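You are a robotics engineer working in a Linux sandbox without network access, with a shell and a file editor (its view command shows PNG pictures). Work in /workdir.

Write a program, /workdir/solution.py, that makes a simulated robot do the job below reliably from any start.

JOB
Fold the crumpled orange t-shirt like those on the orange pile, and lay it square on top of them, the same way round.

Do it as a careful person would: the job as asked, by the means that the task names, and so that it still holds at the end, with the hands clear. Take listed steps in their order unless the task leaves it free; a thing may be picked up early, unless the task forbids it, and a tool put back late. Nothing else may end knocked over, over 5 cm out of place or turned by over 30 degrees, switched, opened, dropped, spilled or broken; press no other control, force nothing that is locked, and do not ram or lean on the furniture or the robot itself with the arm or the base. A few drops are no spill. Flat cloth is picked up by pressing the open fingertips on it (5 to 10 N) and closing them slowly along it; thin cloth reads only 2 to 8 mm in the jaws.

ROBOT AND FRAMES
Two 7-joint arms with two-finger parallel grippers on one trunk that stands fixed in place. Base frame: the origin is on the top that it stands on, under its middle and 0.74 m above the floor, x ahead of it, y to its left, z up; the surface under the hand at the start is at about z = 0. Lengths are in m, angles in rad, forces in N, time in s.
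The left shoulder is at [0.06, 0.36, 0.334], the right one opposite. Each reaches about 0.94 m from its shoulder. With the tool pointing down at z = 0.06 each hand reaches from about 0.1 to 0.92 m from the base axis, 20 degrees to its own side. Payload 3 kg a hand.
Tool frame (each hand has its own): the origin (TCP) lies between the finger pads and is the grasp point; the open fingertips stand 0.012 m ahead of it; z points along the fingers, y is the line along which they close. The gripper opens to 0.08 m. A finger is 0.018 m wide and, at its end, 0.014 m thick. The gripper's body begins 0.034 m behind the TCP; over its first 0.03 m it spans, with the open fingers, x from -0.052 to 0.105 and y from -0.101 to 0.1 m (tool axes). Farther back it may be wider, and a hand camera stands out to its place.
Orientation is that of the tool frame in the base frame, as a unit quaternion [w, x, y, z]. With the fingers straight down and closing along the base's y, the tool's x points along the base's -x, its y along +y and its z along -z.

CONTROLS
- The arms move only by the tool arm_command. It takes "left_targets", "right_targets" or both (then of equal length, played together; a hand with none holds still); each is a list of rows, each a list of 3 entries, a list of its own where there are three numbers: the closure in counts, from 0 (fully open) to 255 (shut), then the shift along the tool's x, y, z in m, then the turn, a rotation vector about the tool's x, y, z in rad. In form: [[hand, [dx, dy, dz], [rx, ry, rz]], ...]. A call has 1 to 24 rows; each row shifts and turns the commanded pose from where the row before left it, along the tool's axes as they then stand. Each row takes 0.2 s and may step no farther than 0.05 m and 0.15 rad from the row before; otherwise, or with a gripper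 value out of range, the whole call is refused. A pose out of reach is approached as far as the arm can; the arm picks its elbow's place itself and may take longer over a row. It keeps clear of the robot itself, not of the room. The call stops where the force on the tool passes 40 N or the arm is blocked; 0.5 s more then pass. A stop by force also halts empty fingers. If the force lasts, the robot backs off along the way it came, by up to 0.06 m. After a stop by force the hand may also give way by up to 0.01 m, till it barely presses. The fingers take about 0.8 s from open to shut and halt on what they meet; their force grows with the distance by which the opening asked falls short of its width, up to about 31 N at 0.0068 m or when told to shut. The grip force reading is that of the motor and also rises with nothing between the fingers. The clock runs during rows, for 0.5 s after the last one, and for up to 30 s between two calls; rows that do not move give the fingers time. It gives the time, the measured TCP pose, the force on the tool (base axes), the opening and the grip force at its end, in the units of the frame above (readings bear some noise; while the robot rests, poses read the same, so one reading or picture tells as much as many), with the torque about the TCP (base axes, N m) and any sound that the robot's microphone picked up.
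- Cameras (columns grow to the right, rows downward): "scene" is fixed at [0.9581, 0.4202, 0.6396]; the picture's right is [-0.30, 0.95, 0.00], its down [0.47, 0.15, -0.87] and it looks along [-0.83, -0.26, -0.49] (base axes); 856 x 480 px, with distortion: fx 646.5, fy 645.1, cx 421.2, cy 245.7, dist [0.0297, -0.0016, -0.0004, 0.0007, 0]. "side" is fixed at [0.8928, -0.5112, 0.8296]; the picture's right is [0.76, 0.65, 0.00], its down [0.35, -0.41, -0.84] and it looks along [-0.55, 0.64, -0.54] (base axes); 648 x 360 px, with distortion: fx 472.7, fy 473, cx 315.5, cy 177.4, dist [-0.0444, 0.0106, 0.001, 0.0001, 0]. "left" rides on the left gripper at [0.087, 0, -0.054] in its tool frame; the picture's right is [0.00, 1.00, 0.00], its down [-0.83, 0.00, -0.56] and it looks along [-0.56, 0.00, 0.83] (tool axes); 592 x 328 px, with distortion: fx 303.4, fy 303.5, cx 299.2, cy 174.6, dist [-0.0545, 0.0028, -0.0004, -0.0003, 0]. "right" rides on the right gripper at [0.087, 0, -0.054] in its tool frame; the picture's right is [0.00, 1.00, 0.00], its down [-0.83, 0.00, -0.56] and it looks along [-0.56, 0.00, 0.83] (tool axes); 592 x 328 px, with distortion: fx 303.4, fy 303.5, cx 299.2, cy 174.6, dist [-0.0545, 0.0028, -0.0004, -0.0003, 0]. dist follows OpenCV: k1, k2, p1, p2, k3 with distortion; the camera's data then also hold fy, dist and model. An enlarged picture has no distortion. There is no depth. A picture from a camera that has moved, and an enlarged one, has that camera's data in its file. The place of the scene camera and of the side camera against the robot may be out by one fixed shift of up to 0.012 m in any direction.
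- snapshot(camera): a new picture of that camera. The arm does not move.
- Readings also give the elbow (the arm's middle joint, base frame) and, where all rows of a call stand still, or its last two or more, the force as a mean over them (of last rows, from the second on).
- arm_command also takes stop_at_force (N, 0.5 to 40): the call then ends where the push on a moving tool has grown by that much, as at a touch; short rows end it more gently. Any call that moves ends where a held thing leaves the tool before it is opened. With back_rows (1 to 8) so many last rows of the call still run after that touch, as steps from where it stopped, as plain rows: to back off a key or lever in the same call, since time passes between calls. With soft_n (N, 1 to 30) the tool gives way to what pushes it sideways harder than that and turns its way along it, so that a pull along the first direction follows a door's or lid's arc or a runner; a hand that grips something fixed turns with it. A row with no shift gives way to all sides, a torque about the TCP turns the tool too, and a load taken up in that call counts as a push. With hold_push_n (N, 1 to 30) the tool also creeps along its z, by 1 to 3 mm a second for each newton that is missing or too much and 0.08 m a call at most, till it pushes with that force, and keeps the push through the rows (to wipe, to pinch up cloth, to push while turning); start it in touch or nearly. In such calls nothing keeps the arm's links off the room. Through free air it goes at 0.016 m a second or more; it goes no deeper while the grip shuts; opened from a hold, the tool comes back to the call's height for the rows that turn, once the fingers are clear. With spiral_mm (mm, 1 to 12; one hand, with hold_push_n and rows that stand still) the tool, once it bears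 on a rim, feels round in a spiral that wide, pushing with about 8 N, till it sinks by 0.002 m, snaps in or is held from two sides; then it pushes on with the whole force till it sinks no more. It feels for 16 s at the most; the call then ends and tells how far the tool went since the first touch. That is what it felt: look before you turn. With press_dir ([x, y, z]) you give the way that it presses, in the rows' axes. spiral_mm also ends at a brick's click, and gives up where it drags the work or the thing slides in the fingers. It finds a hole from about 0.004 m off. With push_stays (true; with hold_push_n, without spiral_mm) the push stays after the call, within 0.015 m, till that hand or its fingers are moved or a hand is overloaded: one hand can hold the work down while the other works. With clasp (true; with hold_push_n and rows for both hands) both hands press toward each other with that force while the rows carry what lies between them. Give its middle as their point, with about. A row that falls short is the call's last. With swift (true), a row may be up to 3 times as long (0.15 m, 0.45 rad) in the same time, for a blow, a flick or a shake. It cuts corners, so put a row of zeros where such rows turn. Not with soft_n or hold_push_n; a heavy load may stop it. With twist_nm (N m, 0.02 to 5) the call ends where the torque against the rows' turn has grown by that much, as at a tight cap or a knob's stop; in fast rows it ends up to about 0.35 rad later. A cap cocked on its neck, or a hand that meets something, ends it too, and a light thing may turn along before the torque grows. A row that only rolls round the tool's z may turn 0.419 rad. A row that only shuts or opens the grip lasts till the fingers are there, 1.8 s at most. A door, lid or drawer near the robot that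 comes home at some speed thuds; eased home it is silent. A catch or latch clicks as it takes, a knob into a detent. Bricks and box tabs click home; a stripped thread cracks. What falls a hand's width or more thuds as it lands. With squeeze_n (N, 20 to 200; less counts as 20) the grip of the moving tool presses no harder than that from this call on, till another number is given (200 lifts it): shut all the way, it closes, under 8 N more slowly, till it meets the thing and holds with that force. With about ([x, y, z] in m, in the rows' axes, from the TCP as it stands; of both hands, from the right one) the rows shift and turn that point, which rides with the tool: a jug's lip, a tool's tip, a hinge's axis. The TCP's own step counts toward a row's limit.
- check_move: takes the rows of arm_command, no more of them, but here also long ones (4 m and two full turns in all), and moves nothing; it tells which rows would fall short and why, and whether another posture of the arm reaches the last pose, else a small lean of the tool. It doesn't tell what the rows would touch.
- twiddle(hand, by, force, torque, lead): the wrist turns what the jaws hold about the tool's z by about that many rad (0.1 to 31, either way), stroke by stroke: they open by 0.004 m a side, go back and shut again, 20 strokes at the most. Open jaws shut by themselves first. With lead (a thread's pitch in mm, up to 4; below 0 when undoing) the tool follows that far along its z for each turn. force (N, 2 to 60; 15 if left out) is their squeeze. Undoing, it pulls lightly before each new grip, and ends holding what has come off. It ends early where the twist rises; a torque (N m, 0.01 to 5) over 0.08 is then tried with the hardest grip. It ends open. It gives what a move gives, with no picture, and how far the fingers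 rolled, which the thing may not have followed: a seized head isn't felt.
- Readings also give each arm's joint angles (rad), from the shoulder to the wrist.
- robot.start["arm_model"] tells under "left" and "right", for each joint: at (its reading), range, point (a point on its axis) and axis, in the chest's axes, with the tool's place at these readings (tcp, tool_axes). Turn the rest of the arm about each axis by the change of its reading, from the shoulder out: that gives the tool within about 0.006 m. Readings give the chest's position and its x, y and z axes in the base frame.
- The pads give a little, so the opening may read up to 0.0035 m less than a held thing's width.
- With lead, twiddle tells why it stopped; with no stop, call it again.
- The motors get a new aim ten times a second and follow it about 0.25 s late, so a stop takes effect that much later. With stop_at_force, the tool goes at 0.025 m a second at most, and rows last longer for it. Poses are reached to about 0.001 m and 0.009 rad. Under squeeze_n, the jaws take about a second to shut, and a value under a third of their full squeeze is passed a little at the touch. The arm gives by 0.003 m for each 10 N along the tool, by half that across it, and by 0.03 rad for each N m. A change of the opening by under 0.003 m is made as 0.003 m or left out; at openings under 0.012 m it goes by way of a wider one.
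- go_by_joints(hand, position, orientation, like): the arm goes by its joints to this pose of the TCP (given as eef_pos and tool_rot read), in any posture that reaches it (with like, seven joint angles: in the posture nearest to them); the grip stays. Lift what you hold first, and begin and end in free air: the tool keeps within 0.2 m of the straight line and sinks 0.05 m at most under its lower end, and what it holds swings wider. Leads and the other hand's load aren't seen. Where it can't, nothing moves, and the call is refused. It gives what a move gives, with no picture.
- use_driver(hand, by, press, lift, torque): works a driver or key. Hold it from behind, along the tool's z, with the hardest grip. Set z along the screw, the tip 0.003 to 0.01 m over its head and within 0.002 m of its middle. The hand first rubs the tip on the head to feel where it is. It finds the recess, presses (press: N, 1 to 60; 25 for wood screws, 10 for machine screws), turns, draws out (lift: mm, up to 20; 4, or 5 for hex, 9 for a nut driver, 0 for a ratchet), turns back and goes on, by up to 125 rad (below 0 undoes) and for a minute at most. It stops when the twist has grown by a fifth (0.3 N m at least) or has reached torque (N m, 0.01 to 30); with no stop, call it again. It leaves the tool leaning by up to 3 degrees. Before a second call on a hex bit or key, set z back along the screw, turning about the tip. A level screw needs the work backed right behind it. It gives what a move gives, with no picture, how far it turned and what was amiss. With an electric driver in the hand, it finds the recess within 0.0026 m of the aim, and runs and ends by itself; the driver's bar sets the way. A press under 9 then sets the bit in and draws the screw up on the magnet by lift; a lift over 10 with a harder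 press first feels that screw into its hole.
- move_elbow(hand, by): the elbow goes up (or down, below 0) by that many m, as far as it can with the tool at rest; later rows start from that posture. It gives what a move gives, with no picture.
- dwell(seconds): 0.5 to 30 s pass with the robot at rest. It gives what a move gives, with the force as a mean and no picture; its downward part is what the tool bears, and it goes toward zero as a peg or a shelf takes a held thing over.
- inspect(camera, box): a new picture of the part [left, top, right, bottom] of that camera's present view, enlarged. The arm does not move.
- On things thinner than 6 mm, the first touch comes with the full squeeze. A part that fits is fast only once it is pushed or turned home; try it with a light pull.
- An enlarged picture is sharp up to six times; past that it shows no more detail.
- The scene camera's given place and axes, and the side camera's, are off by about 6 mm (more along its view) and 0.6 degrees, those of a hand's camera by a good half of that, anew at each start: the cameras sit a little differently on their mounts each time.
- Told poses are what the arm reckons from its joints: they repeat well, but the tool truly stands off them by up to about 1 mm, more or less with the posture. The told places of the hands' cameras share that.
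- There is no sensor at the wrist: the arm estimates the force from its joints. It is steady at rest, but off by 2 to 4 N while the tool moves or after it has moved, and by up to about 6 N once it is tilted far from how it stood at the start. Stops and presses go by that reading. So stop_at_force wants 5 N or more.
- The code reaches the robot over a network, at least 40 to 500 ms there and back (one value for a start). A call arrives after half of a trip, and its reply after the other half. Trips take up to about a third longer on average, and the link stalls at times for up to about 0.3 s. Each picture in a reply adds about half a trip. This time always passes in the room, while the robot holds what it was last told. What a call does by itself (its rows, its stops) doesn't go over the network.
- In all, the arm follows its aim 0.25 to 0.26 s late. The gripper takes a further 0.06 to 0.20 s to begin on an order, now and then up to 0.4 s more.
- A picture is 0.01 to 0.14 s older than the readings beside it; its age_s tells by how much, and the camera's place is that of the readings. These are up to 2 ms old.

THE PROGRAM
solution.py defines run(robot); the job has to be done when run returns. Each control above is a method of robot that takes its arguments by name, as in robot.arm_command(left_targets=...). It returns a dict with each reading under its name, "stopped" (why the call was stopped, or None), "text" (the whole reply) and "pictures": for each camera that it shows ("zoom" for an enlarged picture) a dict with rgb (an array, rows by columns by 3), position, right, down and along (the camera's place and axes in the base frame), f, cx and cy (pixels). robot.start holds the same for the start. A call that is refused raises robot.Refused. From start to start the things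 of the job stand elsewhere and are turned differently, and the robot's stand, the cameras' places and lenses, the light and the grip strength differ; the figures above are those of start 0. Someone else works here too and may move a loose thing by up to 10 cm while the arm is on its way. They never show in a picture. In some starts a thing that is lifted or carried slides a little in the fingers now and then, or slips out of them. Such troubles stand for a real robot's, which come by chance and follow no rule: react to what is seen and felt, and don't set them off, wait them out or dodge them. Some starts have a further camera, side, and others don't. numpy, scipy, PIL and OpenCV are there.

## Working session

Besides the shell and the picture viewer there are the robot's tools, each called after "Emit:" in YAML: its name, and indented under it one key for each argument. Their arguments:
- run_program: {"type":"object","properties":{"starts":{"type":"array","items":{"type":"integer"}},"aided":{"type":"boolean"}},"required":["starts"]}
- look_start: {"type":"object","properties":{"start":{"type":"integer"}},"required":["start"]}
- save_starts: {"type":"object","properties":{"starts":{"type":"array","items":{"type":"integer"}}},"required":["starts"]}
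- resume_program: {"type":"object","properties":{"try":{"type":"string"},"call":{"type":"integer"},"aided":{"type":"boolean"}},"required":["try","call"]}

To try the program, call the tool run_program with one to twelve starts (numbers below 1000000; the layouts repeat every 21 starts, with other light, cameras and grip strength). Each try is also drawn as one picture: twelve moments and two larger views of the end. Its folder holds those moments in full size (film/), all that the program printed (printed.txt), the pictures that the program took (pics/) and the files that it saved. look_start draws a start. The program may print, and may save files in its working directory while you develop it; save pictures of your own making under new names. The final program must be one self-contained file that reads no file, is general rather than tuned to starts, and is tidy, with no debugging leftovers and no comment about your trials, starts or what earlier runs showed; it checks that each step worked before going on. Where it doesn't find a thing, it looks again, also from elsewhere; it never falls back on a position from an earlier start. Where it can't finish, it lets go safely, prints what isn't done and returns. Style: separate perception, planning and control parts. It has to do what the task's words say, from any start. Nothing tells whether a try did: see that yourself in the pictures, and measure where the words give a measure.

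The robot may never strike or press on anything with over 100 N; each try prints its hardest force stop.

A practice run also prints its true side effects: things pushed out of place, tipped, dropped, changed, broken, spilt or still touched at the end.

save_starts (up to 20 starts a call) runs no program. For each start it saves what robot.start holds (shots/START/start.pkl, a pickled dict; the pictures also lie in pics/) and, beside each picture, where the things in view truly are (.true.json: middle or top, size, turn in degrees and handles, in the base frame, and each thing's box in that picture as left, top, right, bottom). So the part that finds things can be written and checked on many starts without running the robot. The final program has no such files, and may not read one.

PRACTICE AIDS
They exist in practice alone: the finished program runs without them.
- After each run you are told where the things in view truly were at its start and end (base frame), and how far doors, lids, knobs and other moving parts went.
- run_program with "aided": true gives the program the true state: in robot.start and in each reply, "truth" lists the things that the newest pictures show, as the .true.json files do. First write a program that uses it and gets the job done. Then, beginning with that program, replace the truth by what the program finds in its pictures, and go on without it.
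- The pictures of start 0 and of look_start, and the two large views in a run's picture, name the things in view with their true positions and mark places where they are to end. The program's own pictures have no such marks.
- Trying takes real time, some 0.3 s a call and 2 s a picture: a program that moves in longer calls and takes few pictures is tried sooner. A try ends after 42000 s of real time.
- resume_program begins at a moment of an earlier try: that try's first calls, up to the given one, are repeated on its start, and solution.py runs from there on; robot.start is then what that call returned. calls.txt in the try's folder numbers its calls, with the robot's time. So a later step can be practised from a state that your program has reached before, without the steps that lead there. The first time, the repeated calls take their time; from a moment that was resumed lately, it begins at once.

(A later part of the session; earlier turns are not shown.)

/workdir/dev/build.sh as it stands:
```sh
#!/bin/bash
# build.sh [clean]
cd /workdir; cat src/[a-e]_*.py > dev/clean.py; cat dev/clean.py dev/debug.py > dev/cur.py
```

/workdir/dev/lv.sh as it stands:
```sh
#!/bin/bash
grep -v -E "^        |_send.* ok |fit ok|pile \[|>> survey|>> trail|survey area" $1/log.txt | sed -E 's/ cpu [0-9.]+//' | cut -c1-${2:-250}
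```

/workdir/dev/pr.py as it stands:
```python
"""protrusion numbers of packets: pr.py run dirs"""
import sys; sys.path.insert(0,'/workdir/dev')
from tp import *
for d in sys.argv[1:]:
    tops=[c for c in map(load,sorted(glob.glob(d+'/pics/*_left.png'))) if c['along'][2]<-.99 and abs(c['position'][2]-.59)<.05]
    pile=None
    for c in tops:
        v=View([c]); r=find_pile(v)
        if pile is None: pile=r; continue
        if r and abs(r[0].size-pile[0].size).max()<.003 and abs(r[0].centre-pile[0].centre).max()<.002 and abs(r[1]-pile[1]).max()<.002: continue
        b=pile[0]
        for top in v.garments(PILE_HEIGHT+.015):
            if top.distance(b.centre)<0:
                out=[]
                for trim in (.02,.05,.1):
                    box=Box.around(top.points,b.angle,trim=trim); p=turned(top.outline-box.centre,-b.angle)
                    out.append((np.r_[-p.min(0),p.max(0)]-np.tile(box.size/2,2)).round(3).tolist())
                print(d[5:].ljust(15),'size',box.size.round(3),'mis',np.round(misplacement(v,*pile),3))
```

```bash
cd /workdir; cp dev/clean.py solution.py; cut -c1-300 runs/026_start53/printed.txt | sed -E 's/ el=\[[^]]*\]//g; s/, "(left|right) joints allow.*//g'
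```

```text
went through
    looked t=30.2 l p=[0.363, 0.2, 0.64] q=[0.33, -0.3, 0.04, 1.54, 0.17, 2.22, 0.45] r p=[0.364, -0.201, 0.64] q=[0.48, -0.3, -0.07, 1.54, 0.15, 2.22, 0.48]
0.0796 0.0801
    SHORT t=40.5 l p=[0.284, 0.095, 0.49] q=[0.39, -0.6, 0.36, 2.18, 0.14, 1.68, -2.49] r p=[0.554, 0.102, 0.526] q=[0.63, 0.43, 0.18, 0.99, -0.08, 1.65, -2.24]
      TEXT ['left hand out of reach, approached as far as the arm can: row 23 (row 23: the arm would meet the other arm; short by 0.036 m and 0.087 rad)'
went through
    looked t=57.2 l p=[0.363, 0.2, 0.64] q=[0.34, -0.3, 0.03, 1.54, 0.17, 2.22, 0.45] r p=[0.363, -0.201, 0.64] q=[0.49, -0.3, -0.08, 1.54, 0.14, 2.21, 0.48]
0.0801 0.0801
    SHORT t=76.8 l p=[0.258, -0.34, 0.023] q=[1.02, 1.34, 0.68, 0.82, -0.77, 1.46, -1.18] r p=[0.577, -0.338, 0.03] q=[-0.04, 0.53, 0.04, 2.21, 0.58, 0.57, -3.2]
      TEXT ["left joints allow a turn about the tool's z of: [1.571, -0.698]"
MISHAP stopped in row 20 (left hand): the force on the tool passed its limit at 44 N (the readings are from after the stop); the commanded pose is now the measured one
    SHORT t=79.5 l p=[0.258, -0.339, 0.063] q=[0.85, 1.48, 1.23, 0.85, -1.27, 1.68, -1.08] r p=[0.574, -0.338, 0.108] q=[-0.04, 0.37, 0.0, 2.19, 0.47, 0.84, -3.08]
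      TEXT ['left hand out of reach, approached as far as the arm can: row 3 (row 3: the arm would meet the other arm; short by 0.044 m and 0.105 rad)'
    SHORT t=80.4 l p=[0.258, -0.339, 0.066] q=[0.83, 1.47, 1.23, 0.88, -1.27, 1.67, -1.07] r p=[0.577, -0.338, 0.115] q=[-0.04, 0.36, 0.0, 2.18, 0.46, 0.85, -3.06]
      TEXT ['left hand out of reach, approached as far as the arm can: row 1 (row 1: the arm would meet the other arm; short by 0.042 m and 0.105 rad)'
    SHORT t=81.4 l p=[0.258, -0.339, 0.065] q=[0.83, 1.47, 1.23, 0.88, -1.27, 1.67, -1.07] r p=[0.577, -0.338, 0.159] q=[-0.06, 0.31, -0.01, 2.11, 0.42, 1.06, -3.0]
      TEXT ['left hand out of reach, approached as far as the arm can: row 1 (row 1: the arm would meet the other arm; short by 0.088 m and 0.209 rad)'
    looked t=92.9 l p=[0.363, 0.2, 0.64] q=[0.38, -0.3, 0.0, 1.54, 0.16, 2.22, 0.46] r p=[0.363, -0.2, 0.64] q=[0.61, -0.31, -0.17, 1.55, 0.13, 2.21, 0.52]
0.0801 0.0799
    SHORT t=111.7 l p=[0.263, -0.341, 0.055] q=[0.87, 1.44, 1.1, 0.83, -1.14, 1.61, -1.07] r p=[0.576, -0.341, 0.064] q=[-0.22, 0.45, 0.19, 2.22, 0.39, 0.64, -3.05]
      TEXT ['left hand out of reach, approached as far as the arm can: row 21 (row 21: the arm would meet the other arm; short by 0.009 m and 0.0 rad)'
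    SHORT t=112.9 l p=[0.263, -0.341, 0.054] q=[0.87, 1.44, 1.1, 0.83, -1.13, 1.61, -1.07] r p=[0.577, -0.34, 0.108] q=[-0.22, 0.36, 0.17, 2.21, 0.44, 0.78, -3.08]
      TEXT ['left hand out of reach, approached as far as the arm can: row 1 (row 1: the arm would meet the other arm; short by 0.054 m and 0.262 rad)'
MISHAP a hand fell short
    SHORT t=114.3 l p=[0.262, -0.341, 0.06] q=[0.87, 1.43, 1.11, 0.84, -1.13, 1.61, -1.07] r p=[0.576, -0.34, 0.147] q=[-0.22, 0.28, 0.17, 2.22, 0.42, 0.86, -3.04]
      TEXT ['left hand out of reach, approached as far as the arm can: row 2 (row 2: the arm would meet the other arm; short by 0.035 m and 0.0 rad)'
    SHORT t=115.5 l p=[0.262, -0.341, 0.062] q=[0.86, 1.42, 1.1, 0.85, -1.13, 1.61, -1.06] r p=[0.577, -0.34, 0.194] q=[-0.22, 0.2, 0.16, 2.18, 0.38, 0.99, -2.97]
      TEXT ['left hand out of reach, approached as far as the arm can: row 1 (row 1: the arm would meet the other arm; short by 0.077 m and 0.175 rad)'
    looked t=126.5 l p=[0.363, 0.2, 0.64] q=[0.36, -0.3, 0.02, 1.54, 0.17, 2.21, 0.45] r p=[0.363, -0.2, 0.639] q=[0.6, -0.31, -0.16, 1.55, 0.13, 2.2, 0.52]
0.0801 0.0796
```

```bash
cd /workdir; dev/build.sh; cp dev/clean.py solution.py; cp dev/clean.py dev/solution_027.py; rm -rf dev/src_027; cp -r src dev/src_027; diff dev/solution_023.py solution.py | head -220; python3 -m pyflakes solution.py 2>&1 | head
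```

```text
9a10
> import contextlib
293,294c294,295
<     """How far a shirt on the pile sticks out over an edge, and how far its print is off the pile's
<     lengthwise or off the middle sideways.
---
>     """For a shirt on the pile: how far it hangs over an edge, how far a part sticks out of its own
>     rectangle, and how far its print is off the pile's lengthwise or off the middle sideways.
298,299c299,300
<             box = Box.around(top.points, pile.angle, trim=0.002)
<             overhang = abs(turned(box.centre - pile.centre, -pile.angle)) + (box.size - pile.size) / 2
---
>             whole, body = (Box.around(top.points, pile.angle, trim) for trim in (0.002, 0.02))
>             overhang = abs(turned(whole.centre - pile.centre, -pile.angle)) + (whole.size - pile.size) / 2
301,302c302,304
<             return overhang.max(), abs(turned(top.teal.mean(0) - wanted, -pile.angle)).max()
<     return np.inf, np.inf
---
>             print_off = abs(turned(top.teal.mean(0) - wanted, -pile.angle))
>             return np.array([overhang.max(), body.distance(top.outline).max(), print_off.max()])
>     return np.full(3, np.inf)
808c810,811
<     RELEASE_HEIGHT = 0.02
---
>     RELEASE_HEIGHT = 0.022
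>     CROSSING = 0.29                 # how far a hand may go, low down, toward the other arm's base
846a850,862
>     @staticmethod
>     def apart(poses):
>         """Frees arms that block each other: a hand that has crossed over backs toward its side, and low ones rise."""
>         route = Route()
>         for least_height, opening in ((0.0, None), (0.17, OPEN)):
>             keys = {}
>             for side, pose in poses.items():
>                 point = pose[:2] + SIGN[side] * LEFTWARD * np.clip(-SIGN[side] * pose[1], 0, 0.15)
>                 now = Key(pose[:3], pose[3], pose[4:], FIXED)
>                 keys[side] = now.moved_to(at(point, max(pose[2], least_height)), slack=HOLDING)
>             route.add('leave', keys, speed=0.25, opening=opening)
>         return route
> 
927,930c943,947
<         """To the right and to the left, with the left hand on the course's right."""
<         x, left = min(0.42, self.far_edge - hold.breadth), min(0.24, self.left_edge - 0.035)
<         ends = np.array([[x, left], [x, left - hold.depth - 0.05]])
<         return [Course(*ends, handed=-1), Course(*ends[::-1], handed=-1)]
---
>         """To the left and, where there is room, to the right; the left hand goes on the course's right."""
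>         x, left = min(0.42, self.far_edge - hold.breadth), min(0.23, self.left_edge - 0.05)
>         ends = np.array([[x, left - hold.depth - 0.05], [x, left]])
>         courses = Course(*ends, handed=-1), Course(*ends[::-1], handed=-1)
>         return [course for course in courses if abs(course.end[1]) < self.CROSSING]
986c1003
<                 ('lay', 0.04, 0.05, 0.3, 0.2), ('lay', -0.01, 0.022, 0.3, 0.15)):
---
>                 ('lay', 0.04, 0.05, 0.3, 0.2), ('lay', -0.01, 0.023, 0.3, 0.15)):
1210c1227
< FOLD_LINES = (0.098, 0.093)     # from the shirt's middle to a side's fold, at the hem and at the shoulder
---
> FOLD_LINES = (0.100, 0.091)     # from the shirt's middle to a side's fold, at the hem and at the shoulder
1212c1229
< FOLD_BELOW_COLLAR = 0.237
---
> FOLD_BELOW_COLLAR = 0.238
1214c1231
< OVERHANG, PRINT_OFF = 0.022, 0.025
---
> MOST_MISPLACEMENT = (0.022, 0.015, 0.025)   # overhang, parts that stick out, the print's place
1232a1250
>         """Takes the hands to the goals, by their joints where the arms block each other, and takes pictures."""
1234,1236c1252,1259
<             route = Planner.to_look(self.hands.aim, goals)
<             self.hands.follow(route.legs if self.hands.fit(route, self.pile) else route.stage('leave'))
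<         for side in SIDES:
---
>             try:
>                 self.withdraw(Planner.to_look(self.hands.aim, goals))
>             except Mishap:
>                 if self.hands.state['stopped']:
>                     raise
>                 with contextlib.suppress(Mishap):
>                     self.withdraw(Planner.apart(self.hands.aim))
>         for side in sorted(SIDES, key=lambda side: -SIGN[side] * self.hands.places[side][1]):
1281a1305,1308
>     def withdraw(self, route):
>         """Follows a route with empty hands; if the arms can't follow all of it, they only leave the cloth."""
>         self.hands.follow(route.legs if self.hands.fit(route, self.pile) else route.stage('leave'))
> 
1306,1310c1333,1336
<         if holding and max(self.hands.places[side][2] for side in holding) > 0.09:
<             for share in (1.0, 0.5, 0.0):
<                 route = self.planner.put_down(self.hands.aim, holding, share)
<                 if self.hands.fit(route, self.pile):
<                     return self.hands.follow(route.legs)
---
>         for share in (1.0, 0.5, 0.0):
>             if any(self.hands.places[side][2] > 0.09 for side in holding):
>                 with contextlib.suppress(Mishap):
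>                     self.hands.follow(self.first_fit([self.planner.put_down(self.hands.aim, holding, share)]).legs)
1327c1353
<         self.times_fetched += 1
---
>         self.times_fetched, self.times_face_up = self.times_fetched + 1, 0
1380c1406,1409
<         """Whether it lies flat, face up and turned like the pile. Each time, a little more is put up with."""
---
>         """Whether it lies flat, face up and turned like the pile.
> 
>         A pleat that outlasts being laid by the hem calls for hanging it up anew; each time, more is put up with.
>         """
1383a1413
>         self.lays = self.MOST_LAYS
1385c1415
<         return shirt.unevenness() < min(0.025 + 0.005 * self.times_face_up, 0.04)
---
>         return shirt.unevenness() < min(0.008 + 0.01 * self.times_face_up, 0.04)
1434,1436c1464,1466
<         overhang, print_off = misplacement(self.look(self.planner.pile_keys(), ['left']), self.pile, self.pile_print)
<         if overhang > OVERHANG or print_off > PRINT_OFF:
<             return f'on the pile it sticks out by {overhang:.3f} m and its print is off by {print_off:.3f} m'
---
>         errors = misplacement(self.look(self.planner.pile_keys(), ['left']), self.pile, self.pile_print)
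>         if (errors > MOST_MISPLACEMENT).any():
>             return 'it overhangs by {:.3f} m, sticks out by {:.3f} m and has its print {:.3f} m off'.format(*errors)
1449,1450c1479
<         if shirt and self.ready_to_fold(shirt):
<             self.lays = self.MOST_LAYS
---
>         if shirt and not laid_by_sleeves and self.ready_to_fold(shirt):
python3.13: No module named pyflakes
```

```bash
cd /workdir; sed -n 1,40p dev/runlocal.py; (time timeout 400 python3 dev/runlocal.py 9 -o /workdir/local/flat -k "dict(bendk=.006,layers=1,h=.014,flat=(.42,-.05,2.2,True))") 2>&1 | tail -12
```

```text
import sys,os,time,shutil,traceback,contextlib,importlib.util,argparse
os.environ['OMP_NUM_THREADS']=os.environ['OPENBLAS_NUM_THREADS']='1'
sys.path.insert(0,os.path.dirname(os.path.abspath(__file__)))
import mock,pickle,cv2; cv2.setNumThreads(1)
ap=argparse.ArgumentParser(); ap.add_argument('seeds',nargs='+',type=int); ap.add_argument('-f',default='/workdir/dev/cur.py'); ap.add_argument('-k',default='{}'); ap.add_argument('-o',default='/workdir/local'); a=ap.parse_args()
src=open(a.f).read()
def one(seed):
    out=f'{a.o}/{seed}'; shutil.rmtree(out,ignore_errors=True); os.makedirs(out+'/pics'); os.chdir(out); t=time.time()
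    r=mock.Robot(seed,out,**eval(a.k)); ns={'__name__':'solution'}; err=''
    with open('printed.txt','w',buffering=1) as f, contextlib.redirect_stdout(f):
        try: exec(compile(src,a.f,'exec'),ns); ns['run'](r)
        except Exception: err=traceback.format_exc()[-600:]; print(err)
    r.wait(1); r.frames.append(r.overview()); r.film(); open('warn.txt','w').write('\n'.join(r.warn)); pickle.dump((r.c.x,r.frames),open('end.pkl','wb'))
    last=open('printed.txt').read().strip().split('\n')[-1][:100]
    print(seed,'sim %.0fs busy %.0fs real %.0fs'%(r.t,getattr(r,'busy',0),time.time()-t),r.verdict(),'warn',len(r.warn),'|',last,err,flush=True)
if len(a.seeds)==1: one(a.seeds[0])
else:
    import multiprocessing as mp
    with mp.Pool(2) as p: list(p.imap_unordered(one,a.seeds))
  File "/workdir/dev/mock.py", line 173, in arm_command
    s.begin(); stopped=None; short=False; F0={k:s.H[k]['F'].copy() for k in rows}
    ~~~~~~~^^
  File "/workdir/dev/mock.py", line 162, in begin
    if s.c.x[:,2].max()<-.3 or np.ptp(s.c.x[:,:3],axis=0).max()<.08 or s.t>400: raise RuntimeError('shirt lost or time up')
                                                                                ^^^^^^^^^^^^^^^^^^^^^^^^^^^^^^^^^^^^^^^^^^^
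RuntimeError: shirt lost or time up


real	2m31.827s
user	2m29.894s
sys	0m1.375s
```

```bash
cd /workdir; head -8 local/flat/9/printed.txt | cut -c1-200; dev/lv.sh local/flat/9 140 | tail -25; cmp solution.py dev/clean.py && echo clean
```

```text
Starting over: it overhangs by 0.039 m, sticks out by 0.007 m and has its print 0.017 m off
tate = self.robot.arm_command(**targets, **options)
                 ~~~~~~~~~~~~~~~~~~~~~~^^^^^^^^^^^^^^^^^^^^^^
  File "/workdir/dev/mock.py", line 173, in arm_command
    s.begin(); stopped=None; short=False; F0={k:s.H[k]['F'].copy() for k in rows}
    ~~~~~~~^^
  File "/workdir/dev/mock.py", line 162, in begin
    if s.c.x[:,2].max()<-.3 or np.ptp(s.c.x[:,:3],axis=0).max()<.08 or s.t>400: raise RuntimeError('shirt lost or time up')
   __init__ area 0.97 open 1 misfit 0.1 uneven 2 left 1 teal 1.17 lie [0.62, 0.1, 2.2, 0.0, 1.0, 0.03, 0.0, 0.0] [('h', 1, [0.514, 0.23], 0.
>> lay_again t=1.9
   spread {'left': [0.509, 0.209], 'right': [0.691, -0.043]} 0.312 [[0.19, 0.0], [0.69, 0.0]]
   stretch short by 0.000
   __init__ area 0.92 open 1 misfit 0.5 uneven 9 left 1 teal 1.18 lie [0.72, 0.01, 1.6, 0.0, 1.0, 0.03, 0.0, 0.0] [('h', 1, [0.682, 0.164], 
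>> tuck_sides t=26.5
>> tuck t=26.5
   tuck middle [0.249, 0.0] up [-1.0, -0.006]
>> tuck t=46.3
   tuck middle [0.251, -0.029] up [-1.0, -0.006]
   tuck_sides strip [0.485, 0.0] -180.0 [0.457, 0.209] out 0.010 widths [[102, 105], [108, 101], [103, 102], [99, 102], [97, 104]]
>> place t=67.8
   onto_pile {'left': [0.488, 0.075], 'right': [0.488, -0.075]} [0.0, 0.0]
   TOP edges out (near, right, far, left) [-0.002, 0.038, 0.022, 0.016] print [0.017, -0.008] 0.0041519999999999994
   check it overhangs by 0.039 m, sticks out by 0.007 m and has its print 0.017 m off
zoom failed 'scene'
zoom failed 'side'
>> fetch t=94.8
>> untangle t=111.8
   trail length 0.246 tail [0.354, -0.532]
   trail length 0.225 tail [0.416, -0.407]
   trail length 0.221 tail [0.482, -0.461]
clean
```

Emit:
run_program:
  starts: [2447,1021,734,60102,778,315047,4099,8003,52006,961]
  aided: false

```text
start 2447: the program ran to its end; ended at 199 s after 66 calls; force stops 0; side effects: none; picture: runs/027_start2447/film.png
truly, at the start (base frame, m): orange t-shirt middle [0.315, -0.112, 0.032], its own corners (two of the hem, then the upper outer ends) [[0.284, -0.058, 0.002], [0.311, -0.129, 0.001], [0.275, -0.217, 0.007], [0.241, -0.128, 0.013]], the middle of its top edge [0.271, -0.225, 0.004], 19% lying open; folded orange t-shirt middle [0.319, 0.328, 0.031], turned 91.0 degrees; folded orange t-shirt middle [0.321, 0.336, 0.01], turned 89.0 degrees
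truly, at the end (base frame, m): orange t-shirt middle [0.328, 0.336, 0.055], its own corners (two of the hem, then the upper outer ends) [[0.191, 0.253, 0.051], [0.218, 0.386, 0.052], [0.277, 0.302, 0.064], [0.328, 0.316, 0.061]], the middle of its top edge [0.217, 0.339, 0.055], 28% lying open
truly, parts that move: shrink tunnel roller turns from 0 (shut) to 360 (open) degrees: 0 at the start, 0 to 0 on the way, 0 at the end; shrink tunnel roller turns from 0 (shut) to 360 (open) degrees: 0 at the start, 0 to 0 on the way, 0 at the end; shrink tunnel roller turns from 0 (shut) to 360 (open) degrees: 0 at the start, 0 to 0 on the way, 0 at the end; shrink tunnel roller turns from 0 (shut) to 360 (open) degrees: 0 at the start, 0 to 0 on the way, 0 at the end; shrink tunnel roller turns from 0 (shut) to 360 (open) degrees: 0 at the start, 0 to 0 on the way, 0 at the end
The shirt lies folded on its pile.

start 1021: the program ran to its end; ended at 185 s after 63 calls; force stops 0; side effects: none; picture: runs/027_start1021/film.png
truly, at the start (base frame, m): orange t-shirt middle [0.366, 0.217, 0.032], its own corners (two of the hem, then the upper outer ends) [[0.324, 0.262, 0.002], [0.367, 0.199, 0.001], [0.353, 0.105, 0.007], [0.299, 0.183, 0.013]], the middle of its top edge [0.351, 0.096, 0.004], 19% lying open; folded orange t-shirt middle [0.369, 0.578, 0.031], turned 91.0 degrees; folded orange t-shirt middle [0.371, 0.586, 0.01], turned 89.0 degrees
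truly, at the end (base frame, m): orange t-shirt middle [0.383, 0.573, 0.055], its own corners (two of the hem, then the upper outer ends) [[0.264, 0.496, 0.047], [0.263, 0.63, 0.043], [0.31, 0.529, 0.058], [0.365, 0.596, 0.049]], the middle of its top edge [0.268, 0.545, 0.048], 28% lying open
truly, parts that move: shrink tunnel roller turns from 0 (shut) to 360 (open) degrees: 0 at the start, 0 to 0 on the way, 0 at the end; shrink tunnel roller turns from 0 (shut) to 360 (open) degrees: 0 at the start, 0 to 0 on the way, 0 at the end; shrink tunnel roller turns from 0 (shut) to 360 (open) degrees: 0 at the start, 0 to 0 on the way, 0 at the end; shrink tunnel roller turns from 0 (shut) to 360 (open) degrees: 0 at the start, 0 to 0 on the way, 0 at the end; shrink tunnel roller turns from 0 (shut) to 360 (open) degrees: 0 at the start, 0 to 0 on the way, 0 at the end
The shirt lies folded on its pile.

start 734: the program ran to its end; ended at 605 s after 183 calls; force stops 1, the hardest at 52 N; side effects: none; picture: runs/027_start734/film.png
truly, at the start (base frame, m): orange t-shirt middle [0.258, 0.169, 0.032], its own corners (two of the hem, then the upper outer ends) [[0.203, 0.195, 0.002], [0.265, 0.153, 0.001], [0.286, 0.06, 0.007], [0.208, 0.113, 0.013]], the middle of its top edge [0.288, 0.051, 0.004], 19% lying open; folded orange t-shirt middle [0.269, 0.528, 0.031], turned 91.0 degrees; folded orange t-shirt middle [0.271, 0.536, 0.01], turned 89.0 degrees
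truly, at the end (base frame, m): orange t-shirt middle [0.283, 0.534, 0.056], its own corners (two of the hem, then the upper outer ends) [[0.18, 0.429, 0.05], [0.182, 0.619, 0.048], [0.244, 0.483, 0.076], [0.237, 0.535, 0.049]], the middle of its top edge [0.165, 0.544, 0.043], 28% lying open
truly, parts that move: shrink tunnel roller turns from 0 (shut) to 360 (open) degrees: 0 at the start, 0 to 0 on the way, 0 at the end; shrink tunnel roller turns from 0 (shut) to 360 (open) degrees: 0 at the start, 0 to 0 on the way, 0 at the end; shrink tunnel roller turns from 0 (shut) to 360 (open) degrees: 0 at the start, 0 to 0 on the way, 0 at the end; shrink tunnel roller turns from 0 (shut) to 360 (open) degrees: 0 at the start, 0 to 0 on the way, 0 at the end
Starting over: it overhangs by 0.020 m, sticks out by 0.011 m and has its print 0.028 m off
The shirt lies folded on its pile.

start 60102: the program ran to its end; ended at 197 s after 67 calls; force stops 0; side effects: none; picture: runs/027_start60102/film.png
truly, at the start (base frame, m): orange t-shirt middle [0.316, 0.18, 0.032], its own corners (two of the hem, then the upper outer ends) [[0.282, 0.232, 0.002], [0.313, 0.163, 0.001], [0.282, 0.073, 0.007], [0.243, 0.159, 0.013]], the middle of its top edge [0.279, 0.064, 0.004], 19% lying open; folded orange t-shirt middle [0.319, 0.528, 0.031], turned 91.0 degrees; folded orange t-shirt middle [0.321, 0.536, 0.01], turned 89.0 degrees
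truly, at the end (base frame, m): orange t-shirt middle [0.329, 0.534, 0.054], its own corners (two of the hem, then the upper outer ends) [[0.213, 0.43, 0.054], [0.215, 0.561, 0.055], [0.258, 0.489, 0.054], [0.302, 0.568, 0.058]], the middle of its top edge [0.218, 0.523, 0.058], 27% lying open
truly, parts that move: shrink tunnel roller turns from 0 (shut) to 360 (open) degrees: 0 at the start, 0 to 0 on the way, 0 at the end; shrink tunnel roller turns from 0 (shut) to 360 (open) degrees: 0 at the start, 0 to 0 on the way, 0 at the end; shrink tunnel roller turns from 0 (shut) to 360 (open) degrees: 0 at the start, 0 to 0 on the way, 0 at the end; shrink tunnel roller turns from 0 (shut) to 360 (open) degrees: 0 at the start, 0 to 0 on the way, 0 at the end; shrink tunnel roller turns from 0 (shut) to 360 (open) degrees: 0 at the start, 0 to 0 on the way, 0 at the end
The shirt lies folded on its pile.

start 778: the program ran to its end; ended at 209 s after 66 calls; force stops 0; side effects: none; picture: runs/027_start778/film.png
truly, at the start (base frame, m): orange t-shirt middle [0.399, 0.113, 0.032], its own corners (two of the hem, then the upper outer ends) [[0.347, 0.146, 0.002], [0.405, 0.096, 0.001], [0.415, 0.002, 0.007], [0.343, 0.063, 0.013]], the middle of its top edge [0.416, -0.008, 0.004], 19% lying open; folded orange t-shirt middle [0.369, 0.478, 0.031], turned 91.0 degrees; folded orange t-shirt middle [0.371, 0.486, 0.01], turned 89.0 degrees
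truly, at the end (base frame, m): orange t-shirt middle [0.384, 0.485, 0.055], its own corners (two of the hem, then the upper outer ends) [[0.276, 0.421, 0.05], [0.267, 0.559, 0.044], [0.331, 0.432, 0.061], [0.336, 0.471, 0.046]], the middle of its top edge [0.264, 0.5, 0.043], 27% lying open
truly, parts that move: air compressor power switch turns from 0 (shut) to 50 (open) degrees: -0 at the start, -0 to -0 on the way, -0 at the end; shrink tunnel roller turns from 0 (shut) to 360 (open) degrees: 0 at the start, 0 to 0 on the way, 0 at the end; shrink tunnel roller turns from 0 (shut) to 360 (open) degrees: 0 at the start, 0 to 0 on the way, 0 at the end; shrink tunnel roller turns from 0 (shut) to 360 (open) degrees: 0 at the start, 0 to 0 on the way, 0 at the end; shrink tunnel roller turns from 0 (shut) to 360 (open) degrees: 0 at the start, 0 to 0 on the way, 0 at the end; shrink tunnel roller turns from 0 (shut) to 360 (open) degrees: 0 at the start, 0 to 0 on the way, 0 at the end
The shirt lies folded on its pile.

start 315047: the program ran to its end; ended at 177 s after 64 calls; force stops 1, the hardest at 40 N; side effects: none; picture: runs/027_start315047/film.png
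truly, at the start (base frame, m): orange t-shirt middle [0.305, 0.063, 0.032], its own corners (two of the hem, then the upper outer ends) [[0.254, 0.099, 0.002], [0.309, 0.047, 0.001], [0.314, -0.049, 0.007], [0.246, 0.017, 0.013]], the middle of its top edge [0.315, -0.058, 0.004], 19% lying open; folded orange t-shirt middle [0.319, 0.478, 0.031], turned 91.0 degrees; folded orange t-shirt middle [0.321, 0.486, 0.01], turned 89.0 degrees
truly, at the end (base frame, m): orange t-shirt middle [0.327, 0.482, 0.055], its own corners (two of the hem, then the upper outer ends) [[0.191, 0.425, 0.058], [0.215, 0.545, 0.047], [0.288, 0.423, 0.055], [0.282, 0.483, 0.049]], the middle of its top edge [0.211, 0.483, 0.056], 26% lying open
truly, parts that move: shrink tunnel roller turns from 0 (shut) to 360 (open) degrees: 0 at the start, 0 to 0 on the way, 0 at the end; shrink tunnel roller turns from 0 (shut) to 360 (open) degrees: 0 at the start, 0 to 0 on the way, 0 at the end; shrink tunnel roller turns from 0 (shut) to 360 (open) degrees: 0 at the start, 0 to 0 on the way, 0 at the end; shrink tunnel roller turns from 0 (shut) to 360 (open) degrees: 0 at the start, 0 to 0 on the way, 0 at the end; shrink tunnel roller turns from 0 (shut) to 360 (open) degrees: 0 at the start, 0 to 0 on the way, 0 at the end
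The shirt lies folded on its pile.

start 4099: the program ran to its end; ended at 203 s after 67 calls; force stops 0; side effects: none; picture: runs/027_start4099/film.png
truly, at the start (base frame, m): orange t-shirt middle [0.304, -0.042, 0.032], its own corners (two of the hem, then the upper outer ends) [[0.279, 0.014, 0.002], [0.299, -0.059, 0.001], [0.255, -0.143, 0.007], [0.229, -0.052, 0.013]], the middle of its top edge [0.25, -0.151, 0.004], 19% lying open; folded orange t-shirt middle [0.319, 0.328, 0.031], turned 91.0 degrees; folded orange t-shirt middle [0.321, 0.336, 0.01], turned 89.0 degrees
truly, at the end (base frame, m): orange t-shirt middle [0.327, 0.328, 0.056], its own corners (two of the hem, then the upper outer ends) [[0.193, 0.282, 0.05], [0.218, 0.41, 0.054], [0.283, 0.292, 0.067], [0.303, 0.27, 0.065]], the middle of its top edge [0.214, 0.321, 0.055], 27% lying open
truly, parts that move: shrink tunnel roller turns from 0 (shut) to 360 (open) degrees: 0 at the start, 0 to 0 on the way, 0 at the end; shrink tunnel roller turns from 0 (shut) to 360 (open) degrees: 0 at the start, 0 to 0 on the way, 0 at the end; shrink tunnel roller turns from 0 (shut) to 360 (open) degrees: 0 at the start, 0 to 0 on the way, 0 at the end; shrink tunnel roller turns from 0 (shut) to 360 (open) degrees: 0 at the start, 0 to 0 on the way, 0 at the end; shrink tunnel roller turns from 0 (shut) to 360 (open) degrees: 0 at the start, 0 to 0 on the way, 0 at the end
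The shirt lies folded on its pile.

start 8003: the program ran to its end; ended at 201 s after 65 calls; force stops 0; side effects: none; picture: runs/027_start8003/film.png
truly, at the start (base frame, m): orange t-shirt middle [0.361, 0.187, 0.032], its own corners (two of the hem, then the upper outer ends) [[0.305, 0.213, 0.002], [0.368, 0.172, 0.001], [0.391, 0.079, 0.007], [0.311, 0.131, 0.013]], the middle of its top edge [0.392, 0.07, 0.004], 19% lying open; folded orange t-shirt middle [0.369, 0.578, 0.031], turned 91.0 degrees; folded orange t-shirt middle [0.371, 0.586, 0.01], turned 89.0 degrees
truly, at the end (base frame, m): orange t-shirt middle [0.384, 0.572, 0.055], its own corners (two of the hem, then the upper outer ends) [[0.26, 0.501, 0.049], [0.258, 0.616, 0.047], [0.327, 0.515, 0.054], [0.36, 0.58, 0.059]], the middle of its top edge [0.274, 0.574, 0.051], 27% lying open
truly, parts that move: shrink tunnel roller turns from 0 (shut) to 360 (open) degrees: 0 at the start, 0 to 0 on the way, 0 at the end; shrink tunnel roller turns from 0 (shut) to 360 (open) degrees: 0 at the start, 0 to 0 on the way, 0 at the end; shrink tunnel roller turns from 0 (shut) to 360 (open) degrees: 0 at the start, 0 to 0 on the way, 0 at the end; shrink tunnel roller turns from 0 (shut) to 360 (open) degrees: 0 at the start, 0 to 0 on the way, 0 at the end; shrink tunnel roller turns from 0 (shut) to 360 (open) degrees: 0 at the start, 0 to 0 on the way, 0 at the end
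The shirt lies folded on its pile.

start 52006: the program ran to its end; ended at 476 s after 135 calls; force stops 0; side effects: none; picture: runs/027_start52006/film.png
truly, at the start (base frame, m): orange t-shirt middle [0.301, 0.054, 0.032], its own corners (two of the hem, then the upper outer ends) [[0.254, 0.094, 0.002], [0.304, 0.037, 0.001], [0.3, -0.058, 0.007], [0.238, 0.013, 0.013]], the middle of its top edge [0.3, -0.067, 0.004], 19% lying open; folded orange t-shirt middle [0.319, 0.378, 0.031], turned 91.0 degrees; folded orange t-shirt middle [0.321, 0.386, 0.01], turned 89.0 degrees
truly, at the end (base frame, m): orange t-shirt middle [0.329, 0.376, 0.054], its own corners (two of the hem, then the upper outer ends) [[0.2, 0.31, 0.048], [0.201, 0.46, 0.053], [0.296, 0.313, 0.056], [0.294, 0.43, 0.049]], the middle of its top edge [0.213, 0.377, 0.049], 27% lying open
truly, parts that move: shrink tunnel roller turns from 0 (shut) to 360 (open) degrees: 0 at the start, 0 to 0 on the way, 0 at the end; shrink tunnel roller turns from 0 (shut) to 360 (open) degrees: 0 at the start, 0 to 0 on the way, 0 at the end; shrink tunnel roller turns from 0 (shut) to 360 (open) degrees: 0 at the start, 0 to 0 on the way, 0 at the end; shrink tunnel roller turns from 0 (shut) to 360 (open) degrees: 0 at the start, 0 to 0 on the way, 0 at the end; shrink tunnel roller turns from 0 (shut) to 360 (open) degrees: 0 at the start, 0 to 0 on the way, 0 at the end
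Starting over: it overhangs by 0.026 m, sticks out by 0.017 m and has its print 0.005 m off
The shirt lies folded on its pile.

start 961: the program ran to its end; ended at 397 s after 127 calls; force stops 0; side effects: none; picture: runs/027_start961/film.png
truly, at the start (base frame, m): orange t-shirt middle [0.332, 0.015, 0.032], its own corners (two of the hem, then the upper outer ends) [[0.299, 0.067, 0.002], [0.329, -0.002, 0.001], [0.297, -0.092, 0.007], [0.259, -0.005, 0.013]], the middle of its top edge [0.294, -0.101, 0.004], 19% lying open; folded orange t-shirt middle [0.369, 0.378, 0.031], turned 91.0 degrees; folded orange t-shirt middle [0.371, 0.386, 0.01], turned 89.0 degrees
truly, at the end (base frame, m): orange t-shirt middle [0.371, 0.378, 0.054], its own corners (two of the hem, then the upper outer ends) [[0.245, 0.315, 0.044], [0.249, 0.424, 0.046], [0.31, 0.351, 0.052], [0.35, 0.316, 0.06]], the middle of its top edge [0.259, 0.379, 0.057], 28% lying open
truly, parts that move: shrink tunnel roller turns from 0 (shut) to 360 (open) degrees: 0 at the start, 0 to 0 on the way, 0 at the end; shrink tunnel roller turns from 0 (shut) to 360 (open) degrees: 0 at the start, 0 to 0 on the way, 0 at the end; shrink tunnel roller turns from 0 (shut) to 360 (open) degrees: 0 at the start, 0 to 0 on the way, 0 at the end; shrink tunnel roller turns from 0 (shut) to 360 (open) degrees: 0 at the start, 0 to 0 on the way, 0 at the end; shrink tunnel roller turns from 0 (shut) to 360 (open) degrees: 0 at the start, 0 to 0 on the way, 0 at the end
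The shirt lies folded on its pile.
```

```bash
cd /workdir; ls runs | tail -12
```

```text
025_start53
026_start53
027_start1021
027_start2447
027_start315047
027_start4099
027_start52006
027_start60102
027_start734
027_start778
027_start8003
027_start961
```

```bash
cd /workdir; python3 dev/pr.py runs/027_*; python3 dev/pk.py runs/027_*
```

```text
027_start1021   size [0.232 0.217] mis [0.016 0.012 0.003]
027_start2447   size [0.233 0.215] mis [0.019 0.014 0.01 ]
027_start315047 size [0.23 0.2 ] mis [0.008 0.011 0.002]
027_start4099   size [0.23  0.205] mis [0.006 0.009 0.009]
027_start52006  size [0.225 0.22 ] mis [0.026 0.017 0.005]
027_start52006  size [0.23  0.202] mis [0.006 0.01  0.005]
027_start60102  size [0.23  0.205] mis [0.01  0.011 0.013]
027_start734    size [0.222 0.205] mis [0.02  0.011 0.028]
027_start734    size [0.225 0.215] mis [0.018 0.012 0.017]
027_start778    size [0.229 0.207] mis [0.015 0.011 0.015]
027_start8003   size [0.23  0.203] mis [0.014 0.011 0.011]
027_start961    size [0.222 0.203] mis [0.009 0.007 0.002]
7_start1021 pile [0.372 0.578] 0.0 [0.232 0.212] left [111, 111, 101, 97, 99] right [111, 122, 118, 109, 97] near [109, 109, 107, 107, 103] far [115, 120, 126, 128, 130]
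7_start2447 pile [0.317 0.332] 1.1 [0.232 0.21 ] left [125, 120, 111, 107, 102] right [104, 103, 100, 97, 95] near [113, 109, 106, 115, 130] far [118, 120, 117, 114, 113]
start315047 pile [0.319 0.482] 0.0 [0.23  0.208] left [109, 109, 103, 99, 95] right [97, 97, 95, 89, 87] near [110, 114, 104, 123, 121] far [117, 117, 117, 114, 112]
7_start4099 pile [0.321 0.33 ] 0.0 [0.23  0.208] left [111, 109, 103, 97, 95] right [104, 106, 100, 94, 96] near [108, 121, 106, 125, 117] far [117, 117, 117, 114, 110]
_start52006 pile [0.319 0.38 ] -0.0 [0.23  0.208] left [115, 113, 107, 103, 101] right [132, 120, 111, 99, 89] near [114, 104, 119, 112, 108] far [114, 117, 117, 114, 106]
_start52006 pile [0.319 0.38 ] -0.0 [0.23  0.208] left [111, 109, 99, 93, 87] right [111, 105, 97, 93, 91] near [114, 117, 104, 112, 110] far [110, 117, 119, 117, 114]
_start60102 pile [0.317 0.53 ] 0.0 [0.23  0.208] left [116, 112, 106, 100, 100] right [96, 106, 102, 90, 90] near [110, 121, 104, 106, 104] far [119, 121, 121, 119, 119]
27_start734 pile [0.27  0.525] 0.0 [0.232 0.206] left [113, 123, 115, 109, 97] right [97, 97, 95, 91, 87] near [115, 108, 104, 106, 104] far [124, 122, 120, 115, 113]
27_start734 pile [0.27  0.525] 0.0 [0.232 0.206] left [107, 123, 113, 109, 107] right [93, 119, 105, 91, 87] near [110, 108, 104, 106, 104] far [120, 120, 120, 120, 115]
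27_start778 pile [0.375 0.482] 1.4 [0.228 0.209] left [122, 117, 107, 104, 95] right [97, 104, 100, 91, 92] near [111, 103, 105, 108, 107] far [122, 122, 122, 119, 119]
7_start8003 pile [0.371 0.573] 0.0 [0.23  0.206] left [90, 98, 98, 94, 92] right [108, 119, 110, 102, 96] near [101, 117, 105, 107, 109] far [116, 118, 122, 124, 126]
27_start961 pile [0.369 0.376] 1.1 [0.224 0.202] left [109, 109, 102, 95, 88] right [106, 102, 99, 96, 93] near [113, 119, 108, 119, 116] far [108, 110, 109, 106, 105]
```

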